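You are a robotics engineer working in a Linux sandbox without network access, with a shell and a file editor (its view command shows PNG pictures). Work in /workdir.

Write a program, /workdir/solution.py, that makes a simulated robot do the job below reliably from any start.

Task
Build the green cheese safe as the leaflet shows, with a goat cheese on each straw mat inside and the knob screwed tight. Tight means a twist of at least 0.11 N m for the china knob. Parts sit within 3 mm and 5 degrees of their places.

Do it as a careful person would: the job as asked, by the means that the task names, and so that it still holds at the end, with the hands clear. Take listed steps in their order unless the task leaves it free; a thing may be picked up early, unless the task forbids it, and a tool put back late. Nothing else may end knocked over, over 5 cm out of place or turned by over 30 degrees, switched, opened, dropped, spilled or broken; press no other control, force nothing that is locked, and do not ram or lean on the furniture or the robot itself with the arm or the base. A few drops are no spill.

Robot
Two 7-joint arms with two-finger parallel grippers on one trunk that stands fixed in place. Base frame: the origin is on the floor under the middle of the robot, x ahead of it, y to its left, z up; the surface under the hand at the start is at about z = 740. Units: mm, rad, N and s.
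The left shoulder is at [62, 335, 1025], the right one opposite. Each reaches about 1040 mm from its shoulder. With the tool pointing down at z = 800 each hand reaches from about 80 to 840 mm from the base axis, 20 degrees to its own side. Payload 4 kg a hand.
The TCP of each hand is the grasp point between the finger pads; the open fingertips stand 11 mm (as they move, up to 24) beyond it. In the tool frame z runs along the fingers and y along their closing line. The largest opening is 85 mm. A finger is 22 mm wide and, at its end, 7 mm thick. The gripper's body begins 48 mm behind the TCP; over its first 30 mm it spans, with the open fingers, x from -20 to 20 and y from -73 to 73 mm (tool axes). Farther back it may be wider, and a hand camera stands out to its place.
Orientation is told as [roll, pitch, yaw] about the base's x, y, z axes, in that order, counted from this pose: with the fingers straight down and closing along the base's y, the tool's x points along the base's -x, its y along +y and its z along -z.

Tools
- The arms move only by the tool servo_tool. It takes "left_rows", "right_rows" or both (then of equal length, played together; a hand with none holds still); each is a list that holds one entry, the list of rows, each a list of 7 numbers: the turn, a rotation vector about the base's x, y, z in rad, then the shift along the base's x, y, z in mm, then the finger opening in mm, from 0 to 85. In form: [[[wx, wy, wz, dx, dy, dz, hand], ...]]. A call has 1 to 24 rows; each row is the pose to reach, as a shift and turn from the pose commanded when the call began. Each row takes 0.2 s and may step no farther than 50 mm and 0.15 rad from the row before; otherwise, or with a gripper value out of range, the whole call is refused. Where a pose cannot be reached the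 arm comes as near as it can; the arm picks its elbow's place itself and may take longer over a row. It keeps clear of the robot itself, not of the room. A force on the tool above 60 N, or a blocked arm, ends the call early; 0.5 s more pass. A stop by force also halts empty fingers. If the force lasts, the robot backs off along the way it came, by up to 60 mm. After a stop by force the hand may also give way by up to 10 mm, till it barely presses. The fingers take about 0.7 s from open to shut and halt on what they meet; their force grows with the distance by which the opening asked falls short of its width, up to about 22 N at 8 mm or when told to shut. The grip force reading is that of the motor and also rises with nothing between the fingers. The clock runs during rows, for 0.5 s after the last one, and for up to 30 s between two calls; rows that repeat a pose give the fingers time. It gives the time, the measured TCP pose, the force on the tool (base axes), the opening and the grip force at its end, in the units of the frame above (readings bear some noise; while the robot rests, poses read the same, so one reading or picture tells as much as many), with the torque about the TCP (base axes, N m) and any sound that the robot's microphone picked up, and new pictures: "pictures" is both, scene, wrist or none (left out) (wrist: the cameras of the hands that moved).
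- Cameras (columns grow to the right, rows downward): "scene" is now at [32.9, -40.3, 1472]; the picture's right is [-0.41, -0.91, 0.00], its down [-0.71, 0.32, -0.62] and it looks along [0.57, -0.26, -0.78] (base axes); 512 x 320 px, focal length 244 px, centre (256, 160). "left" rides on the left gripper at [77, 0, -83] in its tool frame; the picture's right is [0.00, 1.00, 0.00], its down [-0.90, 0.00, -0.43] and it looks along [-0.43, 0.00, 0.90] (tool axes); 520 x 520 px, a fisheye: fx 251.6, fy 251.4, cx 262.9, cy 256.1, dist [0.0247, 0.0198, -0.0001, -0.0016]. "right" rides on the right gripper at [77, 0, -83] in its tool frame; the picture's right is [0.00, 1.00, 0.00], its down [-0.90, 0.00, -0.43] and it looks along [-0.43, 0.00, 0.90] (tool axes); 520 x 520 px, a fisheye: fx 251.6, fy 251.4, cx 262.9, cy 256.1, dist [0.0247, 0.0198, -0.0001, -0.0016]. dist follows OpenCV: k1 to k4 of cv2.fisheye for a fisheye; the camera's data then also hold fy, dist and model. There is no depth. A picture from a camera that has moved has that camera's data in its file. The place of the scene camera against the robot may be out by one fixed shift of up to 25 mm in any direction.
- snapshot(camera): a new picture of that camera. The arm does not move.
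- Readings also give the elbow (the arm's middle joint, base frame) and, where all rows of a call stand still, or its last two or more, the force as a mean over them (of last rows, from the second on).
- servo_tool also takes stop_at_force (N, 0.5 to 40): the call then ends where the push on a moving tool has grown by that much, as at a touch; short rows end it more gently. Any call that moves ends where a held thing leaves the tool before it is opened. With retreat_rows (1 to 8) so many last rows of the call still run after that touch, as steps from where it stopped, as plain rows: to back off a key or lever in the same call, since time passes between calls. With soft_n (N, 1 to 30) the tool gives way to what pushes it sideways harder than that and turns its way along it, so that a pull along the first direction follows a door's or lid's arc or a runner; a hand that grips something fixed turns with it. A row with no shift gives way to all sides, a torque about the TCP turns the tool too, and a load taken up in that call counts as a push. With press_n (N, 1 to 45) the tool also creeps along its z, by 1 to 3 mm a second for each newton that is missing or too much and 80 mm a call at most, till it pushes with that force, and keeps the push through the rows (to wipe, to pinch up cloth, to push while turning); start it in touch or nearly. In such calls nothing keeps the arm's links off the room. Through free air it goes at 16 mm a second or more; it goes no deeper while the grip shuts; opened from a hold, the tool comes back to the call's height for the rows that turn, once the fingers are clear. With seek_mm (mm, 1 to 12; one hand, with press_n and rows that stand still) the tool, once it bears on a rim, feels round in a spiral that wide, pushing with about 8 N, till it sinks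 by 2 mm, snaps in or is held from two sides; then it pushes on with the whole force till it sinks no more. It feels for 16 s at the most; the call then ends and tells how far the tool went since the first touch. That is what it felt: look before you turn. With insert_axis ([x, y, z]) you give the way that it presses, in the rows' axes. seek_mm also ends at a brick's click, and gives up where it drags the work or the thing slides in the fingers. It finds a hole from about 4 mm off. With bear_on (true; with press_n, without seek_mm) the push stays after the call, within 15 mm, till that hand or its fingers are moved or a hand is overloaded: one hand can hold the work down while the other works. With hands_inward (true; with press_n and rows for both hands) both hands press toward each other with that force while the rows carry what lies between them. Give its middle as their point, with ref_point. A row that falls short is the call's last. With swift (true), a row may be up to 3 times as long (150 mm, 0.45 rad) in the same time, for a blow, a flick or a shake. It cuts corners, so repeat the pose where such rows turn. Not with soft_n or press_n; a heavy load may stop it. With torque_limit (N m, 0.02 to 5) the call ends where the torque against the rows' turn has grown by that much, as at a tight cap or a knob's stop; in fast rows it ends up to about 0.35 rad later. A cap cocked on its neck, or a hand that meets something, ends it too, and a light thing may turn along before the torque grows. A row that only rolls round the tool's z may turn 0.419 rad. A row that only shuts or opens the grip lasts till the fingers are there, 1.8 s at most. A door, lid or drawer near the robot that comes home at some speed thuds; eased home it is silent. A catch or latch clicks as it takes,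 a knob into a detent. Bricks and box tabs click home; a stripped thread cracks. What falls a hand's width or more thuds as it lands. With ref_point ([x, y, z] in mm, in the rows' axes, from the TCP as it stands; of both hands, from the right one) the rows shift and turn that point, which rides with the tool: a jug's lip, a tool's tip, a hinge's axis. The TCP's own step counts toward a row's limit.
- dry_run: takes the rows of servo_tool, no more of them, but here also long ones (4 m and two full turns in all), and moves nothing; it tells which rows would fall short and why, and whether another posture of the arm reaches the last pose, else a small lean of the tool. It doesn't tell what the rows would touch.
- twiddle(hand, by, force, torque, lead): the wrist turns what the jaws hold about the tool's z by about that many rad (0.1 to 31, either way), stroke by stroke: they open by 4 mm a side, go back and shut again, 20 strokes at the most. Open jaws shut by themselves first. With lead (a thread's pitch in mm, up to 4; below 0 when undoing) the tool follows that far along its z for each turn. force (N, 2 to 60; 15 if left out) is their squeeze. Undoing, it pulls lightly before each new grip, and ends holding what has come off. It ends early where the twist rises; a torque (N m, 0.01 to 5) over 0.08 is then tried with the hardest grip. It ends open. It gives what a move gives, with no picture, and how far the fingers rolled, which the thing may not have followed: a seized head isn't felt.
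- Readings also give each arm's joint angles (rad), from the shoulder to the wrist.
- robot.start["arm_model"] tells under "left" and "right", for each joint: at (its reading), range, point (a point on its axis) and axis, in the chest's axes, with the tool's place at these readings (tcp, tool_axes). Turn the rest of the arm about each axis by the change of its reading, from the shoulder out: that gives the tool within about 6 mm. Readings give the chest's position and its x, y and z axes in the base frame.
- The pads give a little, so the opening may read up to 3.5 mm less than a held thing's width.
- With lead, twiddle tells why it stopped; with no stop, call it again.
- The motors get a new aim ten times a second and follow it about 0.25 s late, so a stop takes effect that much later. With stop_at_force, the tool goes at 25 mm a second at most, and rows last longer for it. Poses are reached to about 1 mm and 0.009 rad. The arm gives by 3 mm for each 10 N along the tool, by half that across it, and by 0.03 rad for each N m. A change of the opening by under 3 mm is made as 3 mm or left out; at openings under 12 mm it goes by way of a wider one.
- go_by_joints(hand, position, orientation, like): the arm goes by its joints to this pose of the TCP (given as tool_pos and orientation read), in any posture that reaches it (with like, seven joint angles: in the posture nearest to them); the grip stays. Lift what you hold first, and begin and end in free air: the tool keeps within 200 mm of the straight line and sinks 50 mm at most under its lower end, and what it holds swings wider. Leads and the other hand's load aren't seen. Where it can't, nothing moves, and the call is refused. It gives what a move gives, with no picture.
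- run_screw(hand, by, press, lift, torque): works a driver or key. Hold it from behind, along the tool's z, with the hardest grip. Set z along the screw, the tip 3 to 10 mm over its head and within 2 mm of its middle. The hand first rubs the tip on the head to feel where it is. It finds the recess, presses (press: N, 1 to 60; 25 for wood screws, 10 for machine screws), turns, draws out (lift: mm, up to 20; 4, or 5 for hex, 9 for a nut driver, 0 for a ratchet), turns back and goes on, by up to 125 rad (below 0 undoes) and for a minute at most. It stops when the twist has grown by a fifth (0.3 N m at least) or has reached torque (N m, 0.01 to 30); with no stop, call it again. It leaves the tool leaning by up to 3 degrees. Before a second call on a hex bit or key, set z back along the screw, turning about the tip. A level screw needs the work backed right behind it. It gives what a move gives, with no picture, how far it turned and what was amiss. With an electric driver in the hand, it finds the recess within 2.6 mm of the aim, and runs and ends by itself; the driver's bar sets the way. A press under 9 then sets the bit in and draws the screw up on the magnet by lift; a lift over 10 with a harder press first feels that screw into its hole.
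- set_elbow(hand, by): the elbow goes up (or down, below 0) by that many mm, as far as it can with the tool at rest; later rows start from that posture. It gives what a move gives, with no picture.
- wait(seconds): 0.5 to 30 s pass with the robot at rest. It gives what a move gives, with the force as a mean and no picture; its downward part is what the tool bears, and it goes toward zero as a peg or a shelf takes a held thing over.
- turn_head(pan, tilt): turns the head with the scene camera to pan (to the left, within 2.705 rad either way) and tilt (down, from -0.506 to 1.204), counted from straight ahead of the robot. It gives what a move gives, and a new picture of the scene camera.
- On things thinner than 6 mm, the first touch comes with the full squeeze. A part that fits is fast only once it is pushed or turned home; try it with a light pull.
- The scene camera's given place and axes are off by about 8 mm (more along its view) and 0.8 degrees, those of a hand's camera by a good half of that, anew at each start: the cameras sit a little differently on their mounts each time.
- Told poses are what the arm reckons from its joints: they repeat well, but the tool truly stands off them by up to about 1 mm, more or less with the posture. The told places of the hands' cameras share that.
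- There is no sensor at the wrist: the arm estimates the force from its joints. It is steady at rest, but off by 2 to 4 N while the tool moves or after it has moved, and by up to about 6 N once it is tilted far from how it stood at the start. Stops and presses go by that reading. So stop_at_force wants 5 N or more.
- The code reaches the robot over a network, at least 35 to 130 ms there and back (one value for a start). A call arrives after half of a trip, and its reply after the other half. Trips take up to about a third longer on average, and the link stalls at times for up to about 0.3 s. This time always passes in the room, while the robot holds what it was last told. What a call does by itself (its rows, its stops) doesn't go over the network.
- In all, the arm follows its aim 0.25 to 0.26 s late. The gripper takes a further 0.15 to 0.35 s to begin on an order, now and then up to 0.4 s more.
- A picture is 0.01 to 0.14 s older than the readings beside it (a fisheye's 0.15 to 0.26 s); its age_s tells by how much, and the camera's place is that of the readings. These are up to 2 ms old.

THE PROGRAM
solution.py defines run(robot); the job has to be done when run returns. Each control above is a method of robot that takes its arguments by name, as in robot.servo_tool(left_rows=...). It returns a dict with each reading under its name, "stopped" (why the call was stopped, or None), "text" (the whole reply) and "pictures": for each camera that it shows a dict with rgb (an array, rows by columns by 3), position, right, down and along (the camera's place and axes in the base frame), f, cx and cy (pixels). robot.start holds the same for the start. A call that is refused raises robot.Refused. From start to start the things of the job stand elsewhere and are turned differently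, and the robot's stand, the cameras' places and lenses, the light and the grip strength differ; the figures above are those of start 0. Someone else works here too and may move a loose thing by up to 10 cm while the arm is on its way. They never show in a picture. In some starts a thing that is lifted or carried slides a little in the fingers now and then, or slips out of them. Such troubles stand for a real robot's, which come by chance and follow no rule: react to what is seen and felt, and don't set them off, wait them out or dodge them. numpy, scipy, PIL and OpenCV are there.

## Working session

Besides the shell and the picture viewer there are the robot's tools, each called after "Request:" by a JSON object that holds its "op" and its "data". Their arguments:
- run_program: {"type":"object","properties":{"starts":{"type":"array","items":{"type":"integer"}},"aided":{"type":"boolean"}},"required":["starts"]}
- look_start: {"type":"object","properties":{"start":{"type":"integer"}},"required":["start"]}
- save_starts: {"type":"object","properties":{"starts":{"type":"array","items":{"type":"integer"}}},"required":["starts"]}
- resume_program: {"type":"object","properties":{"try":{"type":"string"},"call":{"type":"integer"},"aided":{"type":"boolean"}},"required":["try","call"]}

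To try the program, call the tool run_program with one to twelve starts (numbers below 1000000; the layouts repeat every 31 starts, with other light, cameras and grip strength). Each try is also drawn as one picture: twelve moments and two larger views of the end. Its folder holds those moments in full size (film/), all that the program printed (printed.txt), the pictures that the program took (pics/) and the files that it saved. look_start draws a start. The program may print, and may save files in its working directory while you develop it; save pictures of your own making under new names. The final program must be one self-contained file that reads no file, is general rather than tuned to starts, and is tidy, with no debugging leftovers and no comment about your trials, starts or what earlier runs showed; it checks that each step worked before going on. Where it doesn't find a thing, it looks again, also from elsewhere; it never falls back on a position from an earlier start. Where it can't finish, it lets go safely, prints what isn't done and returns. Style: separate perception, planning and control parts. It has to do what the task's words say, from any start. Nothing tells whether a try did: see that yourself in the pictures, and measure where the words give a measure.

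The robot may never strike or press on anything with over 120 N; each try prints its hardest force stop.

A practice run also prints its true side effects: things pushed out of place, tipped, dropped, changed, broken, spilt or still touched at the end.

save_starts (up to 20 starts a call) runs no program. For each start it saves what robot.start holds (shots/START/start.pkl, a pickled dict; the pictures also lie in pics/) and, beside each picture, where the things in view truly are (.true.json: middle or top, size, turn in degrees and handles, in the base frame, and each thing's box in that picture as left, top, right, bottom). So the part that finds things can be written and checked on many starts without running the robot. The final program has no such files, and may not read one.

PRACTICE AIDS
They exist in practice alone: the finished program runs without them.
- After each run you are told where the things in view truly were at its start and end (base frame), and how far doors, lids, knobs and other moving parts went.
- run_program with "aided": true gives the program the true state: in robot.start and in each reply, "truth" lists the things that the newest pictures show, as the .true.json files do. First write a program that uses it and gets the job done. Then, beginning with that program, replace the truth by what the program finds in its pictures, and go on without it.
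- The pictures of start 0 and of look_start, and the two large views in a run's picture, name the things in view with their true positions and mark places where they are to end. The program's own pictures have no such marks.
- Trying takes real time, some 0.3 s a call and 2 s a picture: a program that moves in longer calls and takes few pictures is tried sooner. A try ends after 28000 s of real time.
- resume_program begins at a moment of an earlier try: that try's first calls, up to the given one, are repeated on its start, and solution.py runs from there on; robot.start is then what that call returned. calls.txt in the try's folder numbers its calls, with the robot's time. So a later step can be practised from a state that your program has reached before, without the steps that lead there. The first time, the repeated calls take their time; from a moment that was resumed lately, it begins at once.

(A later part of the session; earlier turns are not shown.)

```bash
cd /workdir; cat src/c_view.py src/d_find.py
```

```text
# =====================================================================================
# Perception
# =====================================================================================

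CHANNELS = np.array([[1 / 3, 1 / 3, 1 / 3], [-1, 1, 0], [0, -1, 1]], np.float32)
LIGHT, GREENNESS, BLUENESS = range(3)
GAMMA, BLACK_LEVEL = 2.2, 4.0
EDGE_STEP, ANY_CONTRAST = 0.11, (0.4, 0.7, 0.7)
STRAY_COST, SEEN_WELL = 1.5, 0.52


def finger_length(opening):
    """How far the fingertips stand beyond the TCP; they swing on an arc as they shut."""
    return float(np.sqrt(57.15 ** 2 - (opening / 2 - 5) ** 2) - 32.4)


def gripper_blocks(opening):
    """The corners of blocks that enclose the palm, the links and the fingers, in the tool frame."""
    inner, tip = opening / 2, finger_length(opening)
    blocks = [slab((-90, 30, 42), (-54, 14, 36))]
    for side in (-1, 1):
        def corners(*levels):
            return np.array([(x, side * y, z) for z, wide, near, far in levels
                             for x in (-wide, wide) for y in (near, far)], float)
        blocks.append(corners((tip, 11, inner, inner + 7.5), (tip - 38, 11, inner, inner + 15)))
        blocks.append(corners((tip - 38, 14, inner + 1, inner + 20), (tip - 48, 19.5, inner + 1, inner + 31),
                              (-70, 19.5, 10, 73)))
    return blocks


class View:
    """One picture from a hand's camera, with the blocks of the grippers in the room.

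    Its mount is a shared record of that camera's error.
    """

    def __init__(self, picture, blocks, mount):
        axes = np.column_stack([picture["right"], picture["down"], picture["along"]])
        self.told = frame(picture["position"], Rotation.from_matrix(axes).as_matrix())
        self.blocks, self.mount = blocks, mount
        self.focus = np.array([picture["f"], picture["fy"]])
        self.centre = np.array([picture["cx"], picture["cy"]])
        self.lens = np.r_[np.asarray(picture["dist"])[::-1], 1.0]
        self.rgb = cv2.GaussianBlur((255 * (picture["rgb"] / 255) ** GAMMA).astype(np.float32), (0, 0), 0.6)
        self.planes = np.log(self.rgb + BLACK_LEVEL) @ CHANNELS.T / GAMMA
        self.clear = self.clear_pixels()

    @property
    def pose(self):
        return self.told @ twist(self.mount)

    def project(self, points, camera=None):
        camera = self.pose if camera is None else camera
        local = (np.asarray(points, float) - camera[:3, 3]) @ camera[:3, :3]
        off_axis = np.hypot(local[..., 0], local[..., 1]) + 1e-9
        angle = np.arctan2(off_axis, local[..., 2])
        scale = angle * np.polyval(self.lens, angle ** 2) / off_axis
        return self.centre + self.focus * local[..., :2] * scale[..., None]

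    def clear_pixels(self):
        """Where the picture shows the room, rather than a gripper or the rim of the lens."""
        clear = np.zeros(self.rgb.shape[:2], np.uint8)
        cv2.circle(clear, tuple(int(c) for c in self.centre), int(1.1 * self.focus[0]), 1, -1)
        clear[:3] = clear[-3:] = clear[:, :3] = clear[:, -3:] = 0
        gripper = np.zeros_like(clear)
        for block in self.blocks:
            if carry(inverse(self.pose), block)[:, 2].min() > 0:
                cv2.fillConvexPoly(gripper, cv2.convexHull(self.project(block).round().astype(np.int32)), 1)
        slack = 5 if self.mount.any() else 29
        return clear & (1 - cv2.dilate(gripper, np.ones((slack, slack), np.uint8)))

    @staticmethod
    def sample(image, pixels, how=cv2.INTER_LINEAR):
        """The image's values at a grid of pixel places."""
        return cv2.remap(image, pixels.astype(np.float32), None, how)

    def shows(self, pixels):
        columns, rows = np.moveaxis(np.clip(pixels.round().astype(int), 0, min(self.clear.shape) - 1), -1, 0)
        return self.clear[rows, columns] > 0

    def colours(self, points, others):
        """The channels' values at points in the room, and which of these the view shows."""
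        pixels = self.project(points)
        seen = self.shows(pixels) & ~hidden(points, self.pose[:3, 3], others.solids)
        return self.sample(self.planes, pixels[None])[0], seen


def hidden(points, eye, solids):
    """Which points lie behind one of the solids, as seen from the eye."""
    behind = np.zeros(len(points), bool)
    rays = points - eye
    for planes, _ in solids:
        outside = planes[:, :3] @ eye + planes[:, 3] + 0.25
        rate = rays @ planes[:, :3].T
        crossing = -outside / np.where(np.abs(rate) < 1e-9, 1e-9, rate)
        enter = np.where(rate < 0, crossing, 0).max(axis=1)
        leave = np.where(rate >= 0, crossing, 1).min(axis=1)
        behind |= enter < np.minimum(leave, 1)
    return behind


def visible_runs(view, shape, pose, others):
    """The runs of a shape that the view should show, and which of them are creases within its outline."""
    eye = carry(inverse(pose), view.pose[:3, 3])
    runs = shape.runs
    sight = unit(eye - runs[:, MIDDLE])
    facing_a, facing_b = (np.sum(sight * runs[:, face], axis=1) for face in (FACE_A, FACE_B))
    crease = (facing_a > 0.15) & (facing_b > 0.15) & (runs[:, SHARP] > 0)
    keep = (facing_a * facing_b < 0) | crease
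    runs, crease = runs[keep], crease[keep]
    if len(runs):
        places = carry(pose, runs[:, MIDDLE])
        keep = view.shows(view.project(places)) & ~hidden(runs[:, MIDDLE], eye, shape.solids)
        keep &= ~hidden(places, view.pose[:3, 3], others.solids)
        runs, crease = runs[keep], crease[keep]
    return runs, crease


def edge_profiles(view, runs, crease, pose, reach):
    """For each run: its pixel, its normal in the picture, and the strength of an edge at offsets along that."""
    camera = inverse(pose) @ view.pose
    middle = view.project(runs[:, MIDDLE], camera)
    span = view.project(runs[:, MIDDLE] + runs[:, SPAN], camera) - middle
    normal = unit(span[:, ::-1] * (1, -1))
    outward = view.project(runs[:, MIDDLE] + runs[:, OUTWARD], camera) - middle
    normal *= np.where(np.sum(outward * normal, axis=1) < 0, -1, 1)[:, None]
    offsets = np.arange(-reach - 1.5, reach + 1.6, 0.5)
    across = middle[:, None] + offsets[:, None] * normal[:, None]
    colours = np.mean([view.sample(view.rgb, across + k * span[:, None]) for k in (-1, -0.5, 0, 0.5, 1)], axis=0)
    level = cv2.blur(colours, (17, 1), borderType=cv2.BORDER_REPLICATE)[:, 2:-2] + BLACK_LEVEL
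    step = (colours[:, 4:] - colours[:, :-4]) / level @ CHANNELS.T
    cued = runs[:, CUE].any(axis=1) & ~crease
    strength = np.where(cued[:, None], np.einsum("ntc,nc->nt", step, runs[:, CUE]),
                        np.linalg.norm(step * ANY_CONTRAST, axis=2))
    strength *= view.shows(across[:, 2:-2]) * (np.linalg.norm(span, axis=1) > 0.25)[:, None]
    return middle, normal, offsets[2:-2], strength


class Match:
    """The edges that one view shows near those of a shape."""

    def __init__(self, view, shape, pose, others, reach):
        self.view = view
        runs, crease = visible_runs(view, shape, pose, others)
        if reach > 3:
            runs, crease = runs[~crease], crease[~crease]
        self.points, self.outline, self.weight = runs[:, MIDDLE], ~crease, np.zeros(len(runs))
        self.pixels = self.normal = np.zeros((len(runs), 2))
        if len(runs):
            middle, self.normal, offsets, strength = edge_profiles(view, runs, crease, pose, reach)
            left, here, right = strength[:, :-2], strength[:, 1:-1], strength[:, 2:]
            peaks = (here >= left) & (here > right) & (here > 0.4 * EDGE_STEP)
            merit = peaks * here * np.exp(-0.5 * (offsets[1:-1] / reach) ** 2)
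            best = (np.arange(len(runs)), merit.argmax(axis=1))
            bend = np.minimum(left[best] - 2 * here[best] + right[best], -1e-9)
            found = offsets[1:-1][best[1]] + np.clip(0.25 * (left[best] - right[best]) / bend, -0.25, 0.25)
            self.pixels = middle + found[:, None] * self.normal
            self.weight = peaks[best] * np.minimum(here[best] / EDGE_STEP, 1.0)

    def misses(self, pose, camera=None):
        """By how many pixels the shape's edges lie off the seen ones."""
        return np.sum((self.view.project(carry(pose, self.points), camera) - self.pixels) * self.normal, axis=1)


def robust_solve(misses, weight, start, spread, scale):
    """Least squares that discounts misses beyond the scale; the unknowns are expected within their spread of 0."""
    values = np.array(start, float)
    for _ in range(4):
        now = misses(values)
        slopes = np.column_stack([(misses(values + 1e-3 * step) - now) / 1e-3 for step in np.diag(spread)])
        trust = weight / (1 + (now / scale) ** 2)
        normal = slopes.T @ (slopes * trust[:, None]) + np.eye(len(values))
        values -= spread * np.linalg.solve(normal, slopes.T @ (trust * now) + values / spread)
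    return values, spread * np.sqrt(np.diag(np.linalg.inv(normal)))


class Leeway:
    """A pose that is known but roughly. `freedom` gives the spread of its shifts and turns about `pivot`."""

    def __init__(self, pose, freedom, pivot=None):
        self.free = np.flatnonzero(freedom)
        self.spread = np.array(freedom, float)[self.free]
        self.pivot = frame(pose[:3, 3]) if pivot is None else pivot
        self.local = inverse(self.pivot) @ pose
        self.pose, self.change, self.doubt = pose, 0 * self.spread, self.spread

    def posed(self, values):
        six = np.zeros(6)
        six[self.free] = values
        return self.pivot @ twist(six) @ self.local


class Fit(Leeway):
    """A shape laid over pictures, by edges that are sought within ever smaller reaches."""

    def __init__(self, views, shape, pose, freedom, others=Shape(), reaches=(8, 5, 3, 2), pivot=None, guess=0.0):
        super().__init__(pose, freedom, pivot)
        self.views, self.shape, self.others = views, shape, others

        def misses(values):
            there = self.posed(values)
            return np.concatenate([match.misses(there) for match in matches])

        values = self.spread * guess
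        for reach in reaches:
            matches = [Match(view, shape, self.posed(values), others, reach) for view in views]
            weight = np.concatenate([match.weight for match in matches])
            values, self.doubt = robust_solve(misses, weight, values, self.spread, 0.3 * reach)
        self.pose, self.change = self.posed(values), values
        outline = np.concatenate([match.outline for match in matches])
        agreement = weight * np.exp(-0.5 * misses(values) ** 2)
        self.count, self.support = int(outline.sum()), float(agreement[outline].sum())
        self.quality = self.support / max(self.count, 1)
        self.stray = STRAY_COST * np.log1p(np.sum((values / self.spread) ** 2))
        self.merit = agreement.sum() - self.stray
        self.shows = self.quality > SEEN_WELL and self.support > 6

    def match(self, shape=None):
        return Match(self.views[0], shape or self.shape, self.pose, self.others, 2)

    def guesses(self, reach, count):
        """Unlike values, in spreads, at which many edges within the reach would agree with the first view."""
        view, pose = self.views[0], self.posed(0.0)
        runs, crease = visible_runs(view, self.shape, pose, self.others)
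        if not len(runs):
            return []
        middle, normal, offsets, strength = edge_profiles(view, runs, crease, pose, reach)
        crests = (strength >= cv2.dilate(strength, np.ones((1, 7)))) * np.minimum(strength / EDGE_STEP, 1.0)
        crests = cv2.filter2D(crests, -1, np.exp(-0.5 * np.linspace(-2, 2, 13) ** 2)[None])
        slopes = [np.sum((view.project(carry(self.posed(step), runs[:, MIDDLE])) - middle) * normal, axis=1)
                  for step in np.diag(self.spread)]
        trials = np.random.default_rng(0).normal(size=(6000, len(slopes))) * 1.3
        shifts = trials @ slopes
        cells = np.clip(np.round(2 * (shifts - offsets[0])).astype(int), 0, len(offsets) - 1)
        votes = np.minimum(crests[np.arange(len(runs)), cells], 1.0).sum(axis=1)
        votes -= STRAY_COST * np.log1p(np.sum(trials ** 2, axis=1))
        found = []
        for _ in range(count):
            found.append(trials[votes.argmax()])
            votes[np.sqrt(np.mean((shifts - shifts[votes.argmax()]) ** 2, axis=1)) < 2.5] = -np.inf
        return found


def near_fits(view, shape, pose, freedom, others, pivot=None):
    """Fits in one near view, from the expected pose and from guesses round it; the best first."""
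    fit = functools.partial(Fit, [view], shape, pose, freedom, others, (3, 2, 2), pivot)
    expected = fit()
    return sorted([expected] + [fit(guess) for guess in expected.guesses(30, 4)], key=lambda each: -each.merit)


def adjust(ties):
    """Solves for things and cameras together; gives the share of the edges that then agree.

    A tie is a match with the leeway of its thing and the leeway of its camera's error.
    """
    leeways = list(dict.fromkeys(leeway for _, *pair in ties for leeway in pair))
    cuts = np.cumsum([len(leeway.spread) for leeway in leeways])[:-1]

    def misses(values):
        poses = {leeway: leeway.posed(part) for leeway, part in zip(leeways, np.split(values, cuts))}
        return np.concatenate([match.misses(poses[thing], match.view.pose @ poses[error])
                               for match, thing, error in ties])

    spread = np.concatenate([leeway.spread for leeway in leeways])
    values, weight = 0 * spread, np.concatenate([match.weight for match, _, _ in ties])
    for scale in (30, 4, 1):
        values, doubt = robust_solve(misses, weight, values, spread, scale)
    for leeway, part, its_doubt in zip(leeways, np.split(values, cuts), np.split(doubt, cuts)):
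        leeway.pose, leeway.change, leeway.doubt = leeway.posed(part), part, its_doubt
    return np.average(np.abs(misses(values)) < 1.5, weights=weight)


ON_TABLE = (20, 20, 0, 0, 0, 0.2)
ROUND_ON_TABLE = (20, 20, 0, 0, 0, 0)
ROUGHLY = (8, 8, 5, 0.015, 0.015, 0.05)
MOUNT_ERROR = (4, 4, 7, 0.007, 0.007, 0.007)


def calibrate(views, things):
    """Finds a camera's error on its mount from its views of things at rest, given as (shape, rough pose)."""
    error, ties = Leeway(np.eye(4), MOUNT_ERROR), []
    for shape, pose in things:
        leeway = Leeway(pose, ON_TABLE)
        fits = [Fit([view], shape, pose, ROUGHLY, reaches=(14, 9, 5, 3)) for view in views]
        ties += [(fit.match(), leeway, error) for fit in fits if fit.support > 30 and fit.quality > 0.5]
    if len(ties) < 3:
        return False
    agreement = adjust(ties)
    views[0].mount += error.change
    for view in views:
        view.clear = view.clear_pixels()
    note('calibrate', len(ties), error.change, error.doubt[:3], agreement)  #DEV
    return error.doubt[:3].max() < 1.5 and agreement > 0.8
SEARCH_CORNER, SEARCH_CELL, SEARCH_SIZE = np.array([300.0, -690.0]), 3.0, (250, 460)
FULL_CONTRAST = 0.15


class Slices:
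    """Pictures blended on level planes. What lies at a plane's height shows sharp on it, seen from above."""
< truncated lines 300-347 >
...7, 0)


def round_probes(height, gains, inner, outer, centre=(0, 0), count=12):
    return [(height, gains, centre + inner * way[:2], centre + outer * way[:2]) for way in ring(1, 0, count)]


def side_probes(height, gains, start, end, inner, outer, count):
    """Probes along a straight edge, with the outside on its right."""
    outward = unit(np.subtract(end, start)[::-1] * (1.0, -1.0))
    return [(height, gains, place - inner * outward, place + outer * outward)
            for place in np.linspace(start, end, 2 * count + 1)[1::2]]


def oblong_probes(height, gains, half_x, half_y, count):
    corners = np.array([(-1, -1), (1, -1), (1, 1), (-1, 1)]) * (half_x, half_y)
    return [probe for start, end in zip(corners, np.roll(corners, -1, axis=0))
            for probe in side_probes(height, gains, start, end, 5, 8, count)]


def plate_probes(height):
    return (oblong_probes(height, GREENER, PLATE_HALF, PLATE_HALF, 4)
            + [probe for corner in CORNERS for probe in round_probes(height, DARKER, 3, 13, corner, 4)])


def moved_probes(probes, pose):
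    turn, place = pose[:2, :2], pose[:2, 3]
    return [(round(height + pose[2, 3]), gains, turn @ inside + place, turn @ outside + place)
            for height, gains, inside, outside in probes]


FLOOR_PROBES = plate_probes(FLOOR_HEIGHT)
ROOF_PROBES = plate_probes(ROOF_PLATE) + round_probes(42, REDDER, 8, 34)
CHEESE_PROBES = round_probes(28, WHITER, 18, 34)
KNOB_PROBES = round_probes(28, WHITER, 10, 23)
POST_PROBES = [(height, WOODIER, np.array([0, 6 * side]), np.array([0, 24 * side]))
               for height in (0, 40, 78) for side in (-1, 1)]
PANEL_PROBES = [(93, GREENER, np.array([x, 0]), np.array([x * reach, side])) for x in (-51, -18, 18, 51)
                for reach, side in ((1, -12), (1, 12), (1.4, 0)) if side or abs(x) > 50]
HOLDER_PROBES = [(HOLDER_HEIGHT, PALER, np.array([-20, y]), np.array([-36, y])) for y in np.linspace(-98, 98, 8)]
RACK_PROBES = [(24, PALER, np.array([67 * side, y]), np.array([82 * side, y]))
               for y in (-42, 0, 42) for side in (-1, 1)]
LEAFLET_PROBES = (side_probes(0, WHITER, (0, 210), (0, -210), 6, 7, 24)
                  + [probe for z in (0, 42) for side in (-1, 1) for probe in side_probes(
                      z, WHITER, *[(0.36 * z + x, 210 * side) for x in (30, 5)[::side]], 8, 12, 2)])

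# How each kind of thing is searched for: its probes, and the yaws at which it may stand on the table.
LOOKS = {
    "roof": (ROOF_PROBES, degrees(0, 90, 4)),
    "floor": (FLOOR_PROBES, degrees(0, 90, 4)),
    "rack": (RACK_PROBES, degrees(-180, 180, 4)),
    "holder": (HOLDER_PROBES, degrees(-80, 81, 4)),
    "leaflet": (LEAFLET_PROBES, degrees(-40, 41, 2)),
    "cheese": (CHEESE_PROBES, [0.0]),
    "knob": (KNOB_PROBES, [0.0]),
    "post": (POST_PROBES, []),
    "panel": (PANEL_PROBES, []),
}
SHAPES = {"roof": ROOF, "floor": FLOOR, "rack": RACK, "holder": HOLDER, "leaflet": LEAFLET,
          "cheese": CHEESE, "knob": KNOB, "post": POST, "panel": PANEL}
ROUND = ("cheese", "knob")

# How far a thing may lie off its expected pose: on the table, in a seat, and between the fingers.
NEAR, NEAR_ROUND, NEAR_REACHES = (10, 10, 0.7, 0.002, 0.002, 0.1), (10, 10, 0.5, 0, 0, 0), (16, 9, 5, 3, 2)
IN_SEAT, ROUND_IN_SEAT = (1.5, 1.5, 1, 0, 0, 0.01), (4, 4, 0.5, 0, 0, 0)
IN_HAND = {
    "post": (2.5, 1.2, 7, 0.004, 0.05, 0.006),
    "panel": (2.5, 1.2, 9, 0.004, 0.05, 0.006),
    "roof": (2.5, 1.2, 4, 0.01, 0.05, 0.04),
    "knob": (2, 1.2, 3, 0, 0.03, 0),
}
VIEW_ERROR = (1, 1, 1, 0.003, 0.003, 0.003)


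def mats_turn(views, floor):
    """The turn of the floor's frame that brings the mats, which are yellower than the floor, to their places."""
    yellowness = np.zeros(2)
    for view in views:
        patches = [carry(floor @ turned(turn) @ place, lathe((0, 7), (0, 14)))
                   for turn in (0, QUARTER) for place in MAT_PLACES]
        colours, seen = view.colours(np.vstack(patches), Shape())
        if seen.all():
            yellowness -= (colours[:, GREENNESS] + colours[:, BLUENESS]).reshape(2, -1).mean(axis=1)
    return turned(QUARTER * yellowness.argmax())


GROOVE_PROBES = [np.array([(x, y, z) for x, z in line for y in (-8.5, 0, 8.5)], float) for line in (
    [(13.3, z) for z in range(25, 96, 10)], [(x, POST_BODY + 0.3) for x in (9, 10, 11)])]


def grooves_seen(view, post, others):
    """How surely each side of a post is grooved (above 0) or plain: a groove is a dark stripe and a dark notch."""
    grooved = np.zeros(4)
    fit = Fit([view], POST, post, (3, 3, 3, 0.01, 0.01, 0), others, reaches=(4, 3, 2))
    if fit.support < 10:
        return grooved
    others = others + POST.at(fit.pose)
    for side, probes in itertools.product(range(4), GROOVE_PROBES):
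        points = carry(fit.pose @ turned(side * QUARTER), probes)
        colours, seen = view.colours(points, others)
        light, seen = colours[:, LIGHT].reshape(-1, 3), seen.reshape(-1, 3).all(axis=1)
        left, middle, *_, last = view.project(points[[0, 1, -2]])
        (a, b), (c, d) = middle - left, unit(last - middle)
        width = abs(a * d - b * c)
        if width > 2.5 and seen.mean() > 0.4:
            darkness = np.median((light[:, [0, 2]].min(axis=1) - light[:, 1])[seen])
            grooved[side] += width * np.clip(darkness - 0.28, -0.2, 0.2)
    return grooved


def grooves_turn(views, post, others):
    """The turn of a post's frame that points its x and y out of the grooves, and how clearly they show."""
    grooved = sum(grooves_seen(view, post, others) for view in views)
    merits = [grooved @ np.roll((1, 1, -1, -1), side) for side in range(4)]
    return turned(QUARTER * np.argmax(merits)), np.diff(np.sort(merits))[-1]


class Body:
    """Something that stands by itself or is borne by another. `place` is its pose on its bearer, None if unknown."""

    def __init__(self, name, bearer=None, place=None):
        self.name, self.bearer, self.place = name, bearer, place

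    @property
    def root(self):
        return self.bearer.root if self.bearer else self

    @property
    def known(self):
        return self.place is not None and self.root.place is not None

    @property
    def pose(self):
        return self.bearer.pose @ self.place if self.bearer else self.place

    def put(self, pose, bearer=None):
        self.bearer, self.place = bearer, inverse(bearer.pose) @ pose if bearer else pose


class Thing(Body):
    """A part or a stand. Its seats are where, as (bearer, place), it was last taken from and was to go."""

    def __init__(self, name, bearer=None, place=None):
        super().__init__(name, bearer, place)
        self.shape, self.built, self.seats = SHAPES[name], False, []

    def lose(self):
        self.bearer, self.place, self.built = None, None, False


class Room:
    """What is known of the things on the table."""

    def __init__(self):
        self.roof, self.floor, self.rack, self.holder, self.leaflet, *self.cheeses, self.knob = self.things = [
            Thing(name) for name in ("roof", "floor", "rack", "holder", "leaflet", "cheese", "cheese", "knob")]
        self.posts = [Thing("post", self.holder, slot) for slot in POST_SLOTS]
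        self.panels = [Thing("panel", self.rack, slot) for slot in PANEL_SLOTS]
        self.things += self.posts + self.panels
        self.front = np.inf

    def load(self, thing):
        """The thing and all that it bears, each with its pose in the thing's frame."""
        return [(thing, np.eye(4))] + [(upper, other.place @ place) for other in self.things if other.bearer is thing
                                       for upper, place in self.load(other)]

    def whole(self, thing):
        """The shape of a thing with its load. Parts on the floor have backgrounds of their own colours."""
        shapes = [thing.shape]
        for part, place in self.load(thing)[1:]:
            shape = part.shape.at(place)
            if part.root is self.floor and part is not self.roof:
                shape = shape.unseen() if part.name == "panel" else shape.uncued()
            shapes.append(shape)
        return join(shapes)

    def around(self, *things):
        """The bodies of everything but these things and their loads."""
        left_out = [part for thing in things for part, _ in self.load(thing)]
        return join(other.shape.at(other.pose).unseen() for other in self.things
                    if other.known and other not in left_out)

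    def fit(self, thing, views, pose=None, freedom=None, **options):
        if freedom is None:
            freedom = ROUND_ON_TABLE if thing.name in ROUND else ON_TABLE
        return Fit(views, self.whole(thing), thing.pose if pose is None else pose, freedom,
                   self.around(thing), **options)

    def candidates(self, thing, slices, count):
        """Where the thing could stand on the table without being inside another."""
        probes = [probe for part, place in self.load(thing) for probe in moved_probes(LOOKS[part.name][0], place)]
        taken = [(other.pose, other.shape.solids[0]) for other in self.things
                 if other.known and other.root is other and other is not thing]
        return [pose for pose, _ in slices.spots(probes, LOOKS[thing.name][1], count)
                if all((planes @ inverse(there) @ (*pose[:2, 3], TABLE + 10, 1)).max() > 12
                       for there, (planes, _) in taken)]

    def search(self, thing, slices):
        """Looks for a lost thing in its seats and all over the table."""
        fits = {Fit(slices.views, thing.shape.uncued(), bearer.pose @ place, (3, 3, 3, 0, 0, 0), self.around(thing),
                    reaches=(4, 3, 2)): bearer for bearer, place in thing.seats if bearer and bearer.known}
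        if len(LOOKS[thing.name][1]):
            fits.update({self.fit(thing, slices.views, pose): None for pose in self.candidates(thing, slices, 8)[:5]})
        best = max(fits, key=lambda fit: fit.support / (fit.count + 20), default=None)
        note("search", thing.name, [(round(f.quality, 2), f.count, *f.pose[:3, 3].round().tolist()) for f in fits])  #DEV
        if best and best.support > 25 and (best.shows or thing is self.leaflet and best.quality > 0.3):
            thing.put(best.pose, fits[best])

    def find_plates(self, views):
        """The roof and the floor as (shape, rough pose), found without trusting the cameras' mounts."""
        slices, plates = Slices(views), []
        for plate in (self.roof, self.floor):
            plate.put(next(iter(self.candidates(plate, slices, 8)), None))
            plates += [(plate.shape, plate.pose)] * plate.known
        return plates

    def update(self, views):
        """Brings all things up to date from views of the whole table; tells which were not found."""
        slices, lost = Slices(views), []
        for thing in [thing for thing in self.things if not thing.bearer]:
            fit = self.fit(thing, views) if thing.known else None
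            note("update", thing.name, fit and (fit.quality, fit.count, fit.change))  #DEV
            idle = thing in (self.leaflet, self.holder, self.rack) and len(self.load(thing)) == 1
            if fit and fit.shows:
                thing.put(fit.pose)
            elif not (fit and idle):
                thing.place = None
                lost.append(thing)
        for thing in lost:
            self.search(thing, slices)
        if self.floor.known and len(self.load(self.floor)) == 1:
            self.floor.place = self.floor.place @ mats_turn(views, self.floor.pose)
        for post in self.posts:
            if post.known and post.bearer is self.holder:
                turn, clearness = grooves_turn(views, post.pose, self.around(post))
                note("grooves", yaw_of(turn), clearness)  #DEV
                post.place = post.place @ turn if clearness > 1 else post.place
        self.front = min([self.front] + [corners[:, 0].min() for _, corners in self.around().solids])
        return [thing for thing in lost if not thing.known]

    def near_fit(self, base, view):
        fit = self.fit(base, [view], freedom=NEAR_ROUND if base.name in ROUND else NEAR, reaches=NEAR_REACHES)
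        note("sight", base.name, fit.quality, fit.count, fit.change)  #DEV
        return fit

    def sight(self, thing, view):
        """Brings a thing up to date from one near view; gives its pose as that view has it, or None."""
        base = thing.root
        fit = self.near_fit(base, view)
        if not fit.shows:
            return None
        seen = fit.pose @ inverse(base.pose) @ thing.pose
        base.put(levelled(fit.pose, TABLE))
        return seen

    def settle(self, thing, view, seen, freedom=None):
        """Measures where a thing sits on its bearer, given the bearer's pose in the view; tells if it shows."""
        freedom = freedom or (ROUND_IN_SEAT if thing.name in ROUND else IN_SEAT)
        fit = near_fits(view, self.whole(thing).uncued(), seen @ thing.place, freedom, self.around(thing))[0]
        note("settle", thing.name, fit.quality, fit.count, fit.change)  #DEV
        if fit.shows:
            place = inverse(seen) @ fit.pose
            thing.place = levelled(place, place[2, 3])
        return fit.shows

    def sight_held(self, thing, views):
        """Measures a held part and the floor together, from above and from the side; tells what does not show."""
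        tool, shape, others = thing.bearer.pose, thing.shape.uncued(), self.around(thing)
        pivot = flat(*tool[:3, 3], np.arctan2(-tool[0, 1], tool[1, 1]))
        freedom = IN_HAND[thing.name]
        slight = np.minimum(freedom, (1.2, 1.2, 1.2, 0.01, 0.01, 0.01))
        trials = [(guess, [Fit([view], shape, guess.pose, slight, others, (4, 3, 2), pivot) for view in views])
                  for first in views for guess in near_fits(first, shape, thing.pose, freedom, others, pivot)[:3]]
        guess, parts = max(trials, key=lambda trial: sum(fit.merit for fit in trial[1]) - trial[0].stray)
        note("held", thing.name, [(fit.quality, fit.count) for fit in parts], guess.change)  #DEV
        if not parts[-1].shows:
            return thing
        thing.put(guess.pose, thing.bearer)
        floors = [fit for fit in (self.near_fit(self.floor, view) for view in views) if fit.shows and fit.count > 40]
        if not floors:
            return self.floor
        part, floor = Leeway(guess.pose, freedom, pivot), Leeway(floors[0].pose, NEAR)
        errors = {view: Leeway(np.eye(4), VIEW_ERROR) for view in views}
        agreement = adjust([(fit.match(), leeway, errors[fit.views[0]])
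                            for fits, leeway in ((parts, part), (floors, floor)) for fit in fits if fit.shows])
        self.floor.put(levelled(floor.pose, TABLE))
        thing.put(raised(part.pose, TABLE - floor.pose[2, 3]), thing.bearer)
        note("adjusted", agreement, part.change, [e.change[:3] for e in errors.values()], thing, self.floor)  #DEV
        return None
```

```bash
cd /workdir; cat src/e_plan.py src/g_job.py
```

```text
# =====================================================================================
# Planning
# =====================================================================================

# How each kind of part is handled. height: of the grip on it; opening: before and after the grip;
# width: between the fingers; mouth: its height over its place where it begins to go in; hover: where it waits
# before that; rise: the hand's height over the grip for a look; period: the least turn that leaves it the same;
# yaws, leans: the grips that are tried.
Hold = namedtuple("Hold", "height opening width mouth hover rise period yaws leans")
HOLDS = {
    "cheese": Hold(27, 61, 49.3, 0, 22, 45, np.pi / 12, degrees(0, 360, 15), degrees(-36, 37, 12)),
    "post": Hold(85, 38, 26, 14, 38, 62, 2 * np.pi, degrees(0, 360, 90), degrees(-21, 22, 7)),
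    "panel": Hold(86, 20, 6, 100, 128, 50, np.pi, degrees(0, 360, 180), degrees(-15, 16, 5)),
    "roof": Hold(51, 54, 34, 14, 36, 45, QUARTER, degrees(0, 360, 15), degrees(-10, 11, 5)),
    "knob": Hold(32, 52, 32.6, 12, 30, 45, np.pi / 12, degrees(0, 360, 15), degrees(-30, 31, 10)),
}
Move = namedtuple("Move", "cost hand thing grip place")

SHOULDER = np.array([62.0, 335.0, 1025.0])
ARM_REACH, WRIST_BACK = 727.0, 309.5
ROLL_LEAST, ROLL_MOST, ROLL_SEAM = -0.15, 5.7, -0.4
CRUISE_HEIGHT, HANDS_APART = 930.0, 150.0
CAMERA_PLACE = np.array([77.0, 0.0, -83.0])


class Arm:
    """What an arm can reach. Its roll is the tool's yaw, counted inward from the way in which the arm points."""

    def __init__(self, side):
        self.side, self.shoulder = side, SHOULDER * (1, side, 1)

    def wrist(self, tool):
        return tool[:3, 3] - WRIST_BACK * tool[:3, 2] - self.shoulder

    def heading(self, tool):
        """The tool's yaw, unwound as the wrist has it, and the roll."""
        x, y, _ = self.wrist(tool)
        bearing, yaw = np.arctan2(y, x), np.arctan2(-tool[0, 1], tool[1, 1])
        roll = (self.side * (yaw - bearing) - ROLL_SEAM) % (2 * np.pi) + ROLL_SEAM
        return bearing + self.side * roll, roll

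    def slack(self, tool):
        """By how much the pose lies within reach."""
        in_range = ROLL_LEAST < self.heading(tool)[1] < ROLL_MOST
        return ARM_REACH - np.linalg.norm(self.wrist(tool)) if in_range else -np.inf

    def ceiling(self, tool):
        """The greatest height to which the tool could be raised."""
        x, y, z = self.wrist(tool)
        return tool[2, 3] - z + np.sqrt(max(ARM_REACH ** 2 - x * x - y * y, 0))

    def clear_of(self, tool, other):
        """Whether the hand is well away from the other one, and on its own side of it."""
        axis = np.outer(np.linspace(0, -WRIST_BACK, 6), UP)
        gaps = carry(tool, axis)[:, None] - carry(other, axis)
        return self.side * gaps[-1, -1, 1] > 0 and np.linalg.norm(gaps, axis=2).min() > HANDS_APART

    def lookouts(self, floor):
        """Tool poses from which the camera sees the safe from the side, a corner first; the best first."""
        target = floor[:3, 3] + 125 * UP
        corner = np.clip(2.1 + wrap(self.side * yaw_of(floor) + QUARTER / 2 - 2.1, QUARTER), 1.7, 2.5)
        for reach, aside in itertools.product((325, 365), (0, -0.25, 0.25, -0.5)):
            eye = carry(flat(*target, self.side * (corner + aside)), (reach, 0, 200))
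            gaze, sight = unit(np.array([-0.33, -0.45 * self.side, 0.83])), unit(target - eye)
            aimed = spin(unit(np.cross(gaze, sight)) * np.arccos(gaze @ sight))
            tools = [frame(eye, spin(sight * turn) @ aimed) @ frame(-CAMERA_PLACE) for turn in degrees(0, 360, 5)]
            yield min(tools, key=lambda tool: abs(self.heading(tool)[1] - 0.6) + 3 * tool[2, 2])


def skin(corners, spacing):
    """Points all over a convex solid."""
    hull = ConvexHull(corners)
    points = [hull.points[hull.vertices]]
    for triangle in hull.points[hull.simplices]:
        count = int(np.linalg.norm(triangle - np.roll(triangle, 1, axis=0), axis=1).max() / spacing) + 1
        shares = [(i, j, count - i - j) for i in range(count + 1) for j in range(count + 1 - i)]
        points.append(shares @ triangle / count)
    points = np.vstack(points)
    _, firsts = np.unique(np.round(points / spacing), axis=0, return_index=True)
    return points[np.union1d(firsts, np.arange(len(hull.vertices)))]


@functools.lru_cache(None)
def gripper_skin(*openings):
    """The gripper at these openings, with its camera and the wrist, in the tool frame."""
    blocks = [slab((-130, 42.5, 26), (-70, 42.5, 26)) + (67.5, 0, 0), lathe((-300, 48), (-90, 48))]
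    return np.vstack([skin(block, 11) for block in blocks]
                     + [skin(block, 6) for opening in openings for block in gripper_blocks(opening)])


@functools.lru_cache(None)
def part_skin(name):
    return np.vstack([skin(corners, 7) for _, corners in SHAPES[name].solids])


class Relief:
    """The heights of bodies on the table, as a map."""
    CORNER, CELL, SIZE = np.array([200.0, -800.0]), 2.0, (450, 800)

    def __init__(self, shape):
        heights = np.full(self.SIZE, TABLE, np.float32)
        for planes, corners in shape.solids:
            (x0, y0), (x1, y1) = self.cells(corners.min(axis=0)), self.cells(corners.max(axis=0)) + 1
            places = np.moveaxis(np.mgrid[x0:x1, y0:y1], 0, -1) * self.CELL + self.CORNER
            upward = np.where(np.abs(planes[:, 2]) < 1e-6, 1e-6, planes[:, 2])
            levels = -(places @ planes[:, :2].T + planes[:, 3]) / upward
            top, bottom = levels[..., upward > 0].min(axis=-1), levels[..., upward < 0].max(axis=-1)
            heights[x0:x1, y0:y1] = np.maximum(heights[x0:x1, y0:y1], np.where(top >= bottom, top, TABLE))
        self.maps = {0: heights}

    def cells(self, points):
        return np.clip(np.round((points[..., :2] - self.CORNER) / self.CELL).astype(int), 0, np.array(self.SIZE) - 1)

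    def depth(self, points, margin):
        """How far the points would have to rise to be over all that lies within the margin beside them."""
        if margin not in self.maps:
            disc = cv2.getStructuringElement(cv2.MORPH_ELLIPSE, (2 * int(margin / self.CELL) + 1,) * 2)
            self.maps[margin] = cv2.dilate(self.maps[0], disc)
        cells = self.cells(points)
        return float(np.max(self.maps[margin][cells[:, 0], cells[:, 1]] - points[:, 2]))


def paced(poses, step, turn=0.14):
    """Even steps along a chain of poses, none longer than a step or a turn."""
    places, turns = np.array(poses)[:, :3, 3], Rotation.from_matrix(np.array(poses)[:, :3, :3])
    lengths = np.maximum(np.linalg.norm(np.diff(places, axis=0), axis=1) / step,
                         (turns[1:] * turns[:-1].inv()).magnitude() / turn)
    along = np.r_[0, np.cumsum(lengths + 1e-6)]
    stops = np.linspace(0, along[-1], int(np.ceil(along[-1])) + 1)[1:]
    places = np.column_stack([np.interp(stops, along, values) for values in places.T])
    return [frame(*pair) for pair in zip(places, Slerp(along, turns)(stops).as_matrix())]


def sweep(arm, start, end, bow, haste):
    """A close chain of poses from start to end, bowed aside, and turning early (haste under 1) or late."""
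    first, last = arm.heading(start)[0], arm.heading(end)[0]
    count = 2 + int(max((distance(start, end) + 2 * np.linalg.norm(bow)) / 12, abs(last - first) / 0.1))
    shares = np.linspace(0, 1, count)
    turning = np.clip(shares / haste, 0, 1) if haste < 1 else np.clip(1 - (1 - shares) * haste, 0, 1)
    leans = Slerp([0, 1], Rotation.from_matrix([spin(-first * UP) @ start[:3, :3], spin(-last * UP) @ end[:3, :3]]))
    turns = Rotation.from_rotvec(np.outer(first + (last - first) * turning, UP)) * leans(turning)
    places = (np.outer(1 - shares, start[:3, 3]) + np.outer(shares, end[:3, 3])
              + np.outer(4 * shares * (1 - shares), (*bow, 0)))
    return [frame(*pair) for pair in zip(places, turns.as_matrix())]


def overpass(arm, chain, bodies, relief, margin, cruise):
    """The chain at heights at which each body clears the relief by its gap, or None where that is out of reach."""
    heights, ceilings = np.array([(pose[2, 3], arm.ceiling(pose)) for pose in chain]).T
    needs = heights + [max(relief.depth(carry(pose, body), margin) + gap for body, gap in bodies) for pose in chain]
    needs = np.max([needs, np.r_[needs[1:], 0], np.r_[0, needs[:-1]]], axis=0)
    if (needs > ceilings).any() or not all(np.isfinite(arm.slack(pose)) for pose in chain[len(chain) // 4:]):
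        return None
    wanted = np.maximum(needs, np.r_[heights[0], np.full(len(chain) - 2, cruise), heights[-1]])
    wanted = np.minimum(np.maximum.accumulate(wanted), np.maximum.accumulate(wanted[::-1])[::-1])
    steps = np.arange(len(chain))
    wanted = np.max(wanted - 12 * np.abs(steps - steps[:, None]), axis=1)
    return [raised(pose, by) for pose, by in zip(chain, np.minimum(wanted, ceilings) - heights)]


def route(arm, start, end, gripper, load, relief):
    """Three legs of poses from start to end: straight up, over all that is in the way, straight down; or None.

    A load is given room to slide down in the fingers, as far as the arm's reach allows.
    """
    bows = [np.zeros(2)] + [way[:2] for reach in (50, 110) for way in ring(reach, 0, 8)]
    for (margin, gap), bow, haste in itertools.product(((14, 32), (8, 22), (8, 8)), bows, (1, 0.5, 2)):
        bodies, cruise = ([(gripper, margin)], CRUISE_HEIGHT) if load is None else ([(gripper, margin), (load, gap)], 0)
        chain = overpass(arm, sweep(arm, start, end, bow, haste), bodies, relief, margin, cruise)
        if chain:
            return [[start, chain[0]], chain, [chain[-1], end]]
    return None


def stances(arm, name, pose, relief, lift, upright=False):
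    """The grips, as (yaw, lean), by which the arm can hold a part at a pose and lift it; each with cost and yaw."""
    hold, found = HOLDS[name], {}
    body = gripper_skin(hold.opening, hold.width)
    for yaw, lean in itertools.product(hold.yaws, [0.0] if upright else hold.leans):
        tool = pose @ tool_pose(0, 0, hold.height, yaw, lean)
        slack = arm.slack(raised(tool, lift))
        if slack > 0:
            points = carry(tool, body)
            crowding = next((cost for margin, cost in ((12, 0), (6, 1.5), (2, 5))
                             if relief.depth(points, margin) < -2), None)
            if crowding is not None:
                heading, roll = arm.heading(tool)
                awkwardness = 0.3 * abs(roll - 0.8) + 14 * abs(lean) + 0.1 * max(0, 20 - slack)
                found[yaw, lean] = (crowding + awkwardness, heading)
    return found


class Planner:
    """Chooses hands, grips and ways. `can_follow(hand, legs)` asks the robot whether a way is within reach."""

    def __init__(self, room, hands, can_follow):
        self.room, self.hands, self.can_follow = room, hands, can_follow

    def relief(self, *left_out):
        return Relief(self.room.around(*left_out, *self.hands))

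    def way(self, hand, end, opening):
        """The legs by which a hand gets from where it is to a pose, with what it holds."""
        load = carry(hand.thing.place, part_skin(hand.thing.name)) if hand.thing else None
        return route(hand.arm, hand.pose, end, gripper_skin(hand.aim, opening), load, self.relief())

    def choices(self, thing, place, upright):
        """The best move of each hand and lean that takes the thing to the place, as far as its two ends go."""
        hold, relief, best = HOLDS[thing.name], self.relief(thing), {}
        for hand in self.hands:
            picks = stances(hand.arm, thing.name, thing.pose, relief, hold.rise, upright)
            lift = max(hold.rise, hold.hover)
            drops = stances(hand.arm, thing.name, place, relief, lift, upright) if picks else {}
            now = hand.arm.heading(hand.pose)[0]
            for ((yaw, lean), (first, turn)), ((last_yaw, last_lean), (last, last_turn)) in itertools.product(
                    picks.items(), drops.items()):
                if lean == last_lean and abs(wrap(last_yaw - yaw, hold.period)) < 1e-3:
                    cost = first + last + 0.4 * abs(turn - now) + 0.8 * abs(last_turn - turn)
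                    key = (hand, lean, round(last_turn))
                    if key not in best or cost < best[key].cost:
                        best[key] = Move(cost, hand, thing, tool_pose(0, 0, hold.height, yaw, lean),
                                         place @ turned(last_yaw - yaw))
        return list(best.values())

    def carrying(self, move):
        """The legs of a move from the grip to the part's place, or None."""
        hold, thing = HOLDS[move.thing.name], move.thing
        load = carry(inverse(move.grip), part_skin(thing.name))
        start, end = thing.pose @ move.grip, move.place @ move.grip
        legs = route(move.hand.arm, start, raised(end, hold.hover), gripper_skin(hold.width), load, self.relief(thing))
        return legs and legs + [[raised(end, hold.hover), end]]

    def move(self, things, place, upright=False):
        """The cheapest move that takes one of the things to the place, or None."""
        moves = [move for thing in things for move in self.choices(thing, place, upright)]
        for move in sorted(moves, key=lambda move: move.cost)[:20]:
            hold, grip = HOLDS[move.thing.name], move.thing.pose @ move.grip
            above = raised(grip, hold.rise)
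            carrying = self.carrying(move)
            fetching = carrying and self.way(move.hand, above, hold.opening)
            if fetching and self.can_follow(move.hand, fetching + [[above, grip]] + carrying):
                return move
        return None

    def free_spots(self, thing, near):
        """Places on the table, among the things on it, where the thing could be set down; the nearest first."""
        relief = self.relief(thing)
        corners = np.vstack([corners for _, corners in self.room.around(*self.hands).solids])
        (_, right, _), (back, left, _) = corners.min(axis=0), corners.max(axis=0)
        spots = [flat(x, y, TABLE) for x in np.arange(self.room.front + 30, min(back, 750), 25)
                 for y in np.arange(right + 50, left - 30, 25)]
        spots = [spot for spot in spots if relief.depth(carry(spot, part_skin(thing.name)), 24) <= 0]
        return sorted(spots, key=lambda spot: distance(spot, near))

    def relay(self, thing, place, upright=False):
        """A move to a spot on the table from which a new grip, of either hand, takes the thing to the place."""
        before = thing.bearer, thing.place
        for spot in self.free_spots(thing, place)[:80]:
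            thing.put(spot)
            onward = [move for move in self.choices(thing, place, upright) if move.cost < 9]
            onward = any(self.carrying(move) for move in sorted(onward, key=lambda move: move.cost)[:3])
            thing.bearer, thing.place = before
            move = onward and self.move([thing], spot)
            if move:
                return move
        return None

    def placing(self, hand, place):
        """The best of the turns of a place that are the same for the held part, or None if none is in reach."""
        thing, relief, options = hand.thing, self.relief(), []
        hold, now = HOLDS[thing.name], hand.arm.heading(hand.pose)[0]
        for turn in np.arange(0, 2 * np.pi - 1e-3, hold.period):
            tool = place @ turned(turn) @ inverse(thing.place)
            points = carry(tool, gripper_skin(hold.opening, hold.width))
            if hand.arm.slack(raised(tool, hold.hover)) > -4 and relief.depth(points, 2) < 0:
                crowding = sum(relief.depth(points, margin) > -2 for margin in (6, 12))
                options.append((2 * crowding + abs(hand.arm.heading(tool)[0] - now), turn))
        return next((place @ turned(turn) for _, turn in sorted(options) if self.way(
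            hand, raised(place @ turned(turn), hold.hover) @ inverse(thing.place), hand.aim)), None)

    def shortfall(self, floor):
        """By how much the farthest place of a post or panel lies out of reach for an upright grip."""
        arm = min(self.hands, key=lambda hand: np.linalg.norm(hand.arm.wrist(self.room.holder.pose))).arm
        tools = [floor @ place @ tool_pose(0, 0, HOLDS[name].height + max(HOLDS[name].hover, HOLDS[name].rise))
                 for name, places in (("post", POST_PLACES), ("panel", PANEL_PLACES)) for place in places]
        return max(0.0, max(np.linalg.norm(arm.wrist(tool)) for tool in tools) - ARM_REACH + 10)

    def pull(self):
        """The shift along one of its sides that brings the floor best within reach, without meeting anything."""
        floor, relief = self.room.floor.pose, self.relief(self.room.floor)
        options = [(self.shortfall(floor), np.zeros(3))]
        for side in range(4):
            for length in range(10, 140, 5):
                shift = length * (floor @ turned(side * QUARTER))[:3, 0]
                points = carry(shifted(floor, shift), part_skin("floor"))
                if relief.depth(points, 6) > 0.5 or points[:, 0].min() < self.room.front - 25:
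                    break
                options.append((self.shortfall(shifted(floor, shift)) + 0.1 * length, shift))
        return min(options, key=lambda option: option[0])[1]


# =====================================================================================
# The job
# =====================================================================================

SPARE_TRIES = 4
FAR_OUT = 30.0


class Job:
    """The leaflet's steps, in their order."""

    def __init__(self, robot):
        self.worker = Worker(robot)
        self.room, self.planner, self.hands = self.worker.room, self.worker.planner, self.worker.hands
        self.troubles, self.pulls = (Hitch, robot.Refused), 0
        room = self.room
        self.steps = [("lay the cheeses on the mats", room.cheeses, room.floor, MAT_PLACES),
                      ("stand the posts in the floor", room.posts, room.floor, POST_PLACES),
                      ("slide the panels between the posts", room.panels, room.floor, PANEL_PLACES),
                      ("set the roof on the posts", [room.roof], room.floor, [ROOF_PLACE]),
                      ("screw the knob tight", [room.knob], room.roof, [KNOB_PLACE])]

    def attempt(self, action, *arguments):
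        """Tells whether an action went through."""
        try:
            action(*arguments)
        except self.troubles as trouble:
            print(f"Hitch: {trouble}")
            return False
        return True

    def build(self):
        if any(self.attempt(self.worker.get_ready) for _ in range(3)):
            while self.steps and self.fill(*self.steps[0][1:]):
                self.steps.pop(0)

    def fill(self, parts, bearer, places):
        """Sets a part into each place, looking round anew after a hitch; tells whether all are in."""
        sure = True
        for _ in range(len(parts) + SPARE_TRIES):
            free = [place for place in places
                    if not any(part.built and distance(part.place, place) < 5 for part in parts)]
            if not free:
                break
            sure = ((sure or self.attempt(self.worker.survey))
                    and self.attempt(self.add, [part for part in parts if part.known and not part.built], bearer, free))
        return all(part.built for part in parts)

    def add(self, parts, bearer, free):
        """Brings one part to the farthest free place, or sees to one that is on the bearer but not yet right."""
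        worker = self.worker
        if not parts or not bearer.known:
            raise Hitch(f"a part for the {bearer.name}, or the {bearer.name} itself, was not found")
        arm = min(self.hands, key=lambda hand: np.linalg.norm(hand.arm.wrist(parts[0].pose))).arm
        free = sorted(free, key=lambda place: -np.linalg.norm(arm.wrist(bearer.pose @ place)))
        astray = [part for part in parts if part.bearer is bearer]
        if astray and not any(hand.thing for hand in self.hands):
            parts, free = astray[:1], sorted(free, key=lambda place: distance(place, astray[0].place))
            if self.inspect(parts[0], free[0]):
                return
        elif self.too_far(parts[0]):
            handles = [post for post in self.room.posts if post.built]
            if handles:
                self.pulls += 1
                return worker.draw_near(min(handles, key=lambda post: np.linalg.norm(arm.wrist(post.pose))))
            free.reverse()
        hand, place = self.fetch(parts, bearer, free[0])
        part = hand.thing
        if part.name == "cheese":
            worker.lay(hand, bearer, place)
        else:
            worker.insert(hand, bearer, place)
            if part is self.room.knob:
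                part.built = worker.screw(hand)
                return
            worker.let_go(hand, bearer, place)
        worker.check(hand, part)
        part.built = in_place(part.place, place)
        note("built", part.built, (inverse(place) @ part.place)[:3, 3], part)  #DEV

    def too_far(self, part):
        """Whether the floor should be drawn nearer before this part goes in."""
        return (part.name in ("post", "panel") and self.pulls < 2 and not any(hand.thing for hand in self.hands)
                and self.room.holder.known and self.planner.shortfall(self.room.floor.pose) > FAR_OUT
                and np.linalg.norm(self.planner.pull()) > 15)

    def inspect(self, part, place):
        """Looks closely at a part on its bearer, and screws on with a knob; tells whether the part may stay."""
        worker, knob = self.worker, part is self.room.knob
        move = self.planner.move([part], part.bearer.pose @ place, upright=knob)
        if not move:
            raise Hitch(f"no hand gets at the {part.name} on the {part.bearer.name}")
        worker.approach(move.hand, part, move.grip)
        if knob:
            worker.reach_round(move.hand, part, move.grip)
            part.built = worker.screw(move.hand)
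        else:
            part.built = in_place(part.place, place)
        return knob or part.built

    def fetch(self, parts, bearer, place):
        """Gets a part into a hand that can set it in; gives that hand, and the place as turned for its grip."""
        worker, planner = self.worker, self.planner
        upright = parts[0] is self.room.knob
        for hand in self.hands:
            if hand.thing:
                goal = planner.placing(hand, bearer.pose @ place)
                if goal is None:
                    self.put_back(hand)
                    raise Hitch("a part could not be set in as it was held")
                return hand, inverse(bearer.pose) @ goal
        move = planner.move(parts, bearer.pose @ place, upright)
        if not move and parts[0].name in ("cheese", "roof", "knob"):
            relay = planner.relay(parts[0], bearer.pose @ place, upright)
            note("relay", relay and relay.place[:3, 3])  #DEV
            if relay:
                worker.take(relay.hand, relay.thing, relay.grip)
                worker.lay(relay.hand, None, relay.place)
                worker.check(relay.hand, relay.thing)
                move = planner.move(parts, bearer.pose @ place, upright)
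        if not move:
            raise Hitch(f"no grip takes a {parts[0].name} to its place")
        note("move", move.thing.name, move.hand.name, move.cost, np.degrees(np.pi - tilt_of(move.grip)), move.place[:3, 3])  #DEV
        place = inverse(bearer.pose) @ move.place
        worker.take(move.hand, move.thing, move.grip)
        return move.hand, place

    def put_back(self, hand):
        self.worker.lay(hand, *hand.thing.seats[0])

    def wind_up(self):
        """Returns what a hand still holds, and takes the hands clear."""
        for hand in self.hands:
            any(not hand.thing or self.attempt(self.put_back, hand) for _ in range(2))
        for hand in self.hands:
            self.attempt(self.worker.stand_by, [hand])


def run(robot):
    job = Job(robot)
    job.build()
    job.wind_up()
    if job.steps:
        print("Not done: " + "; ".join(step[0] for step in job.steps) + ".")
    else:
        print("The cheese safe is built and its knob is tight.")
```

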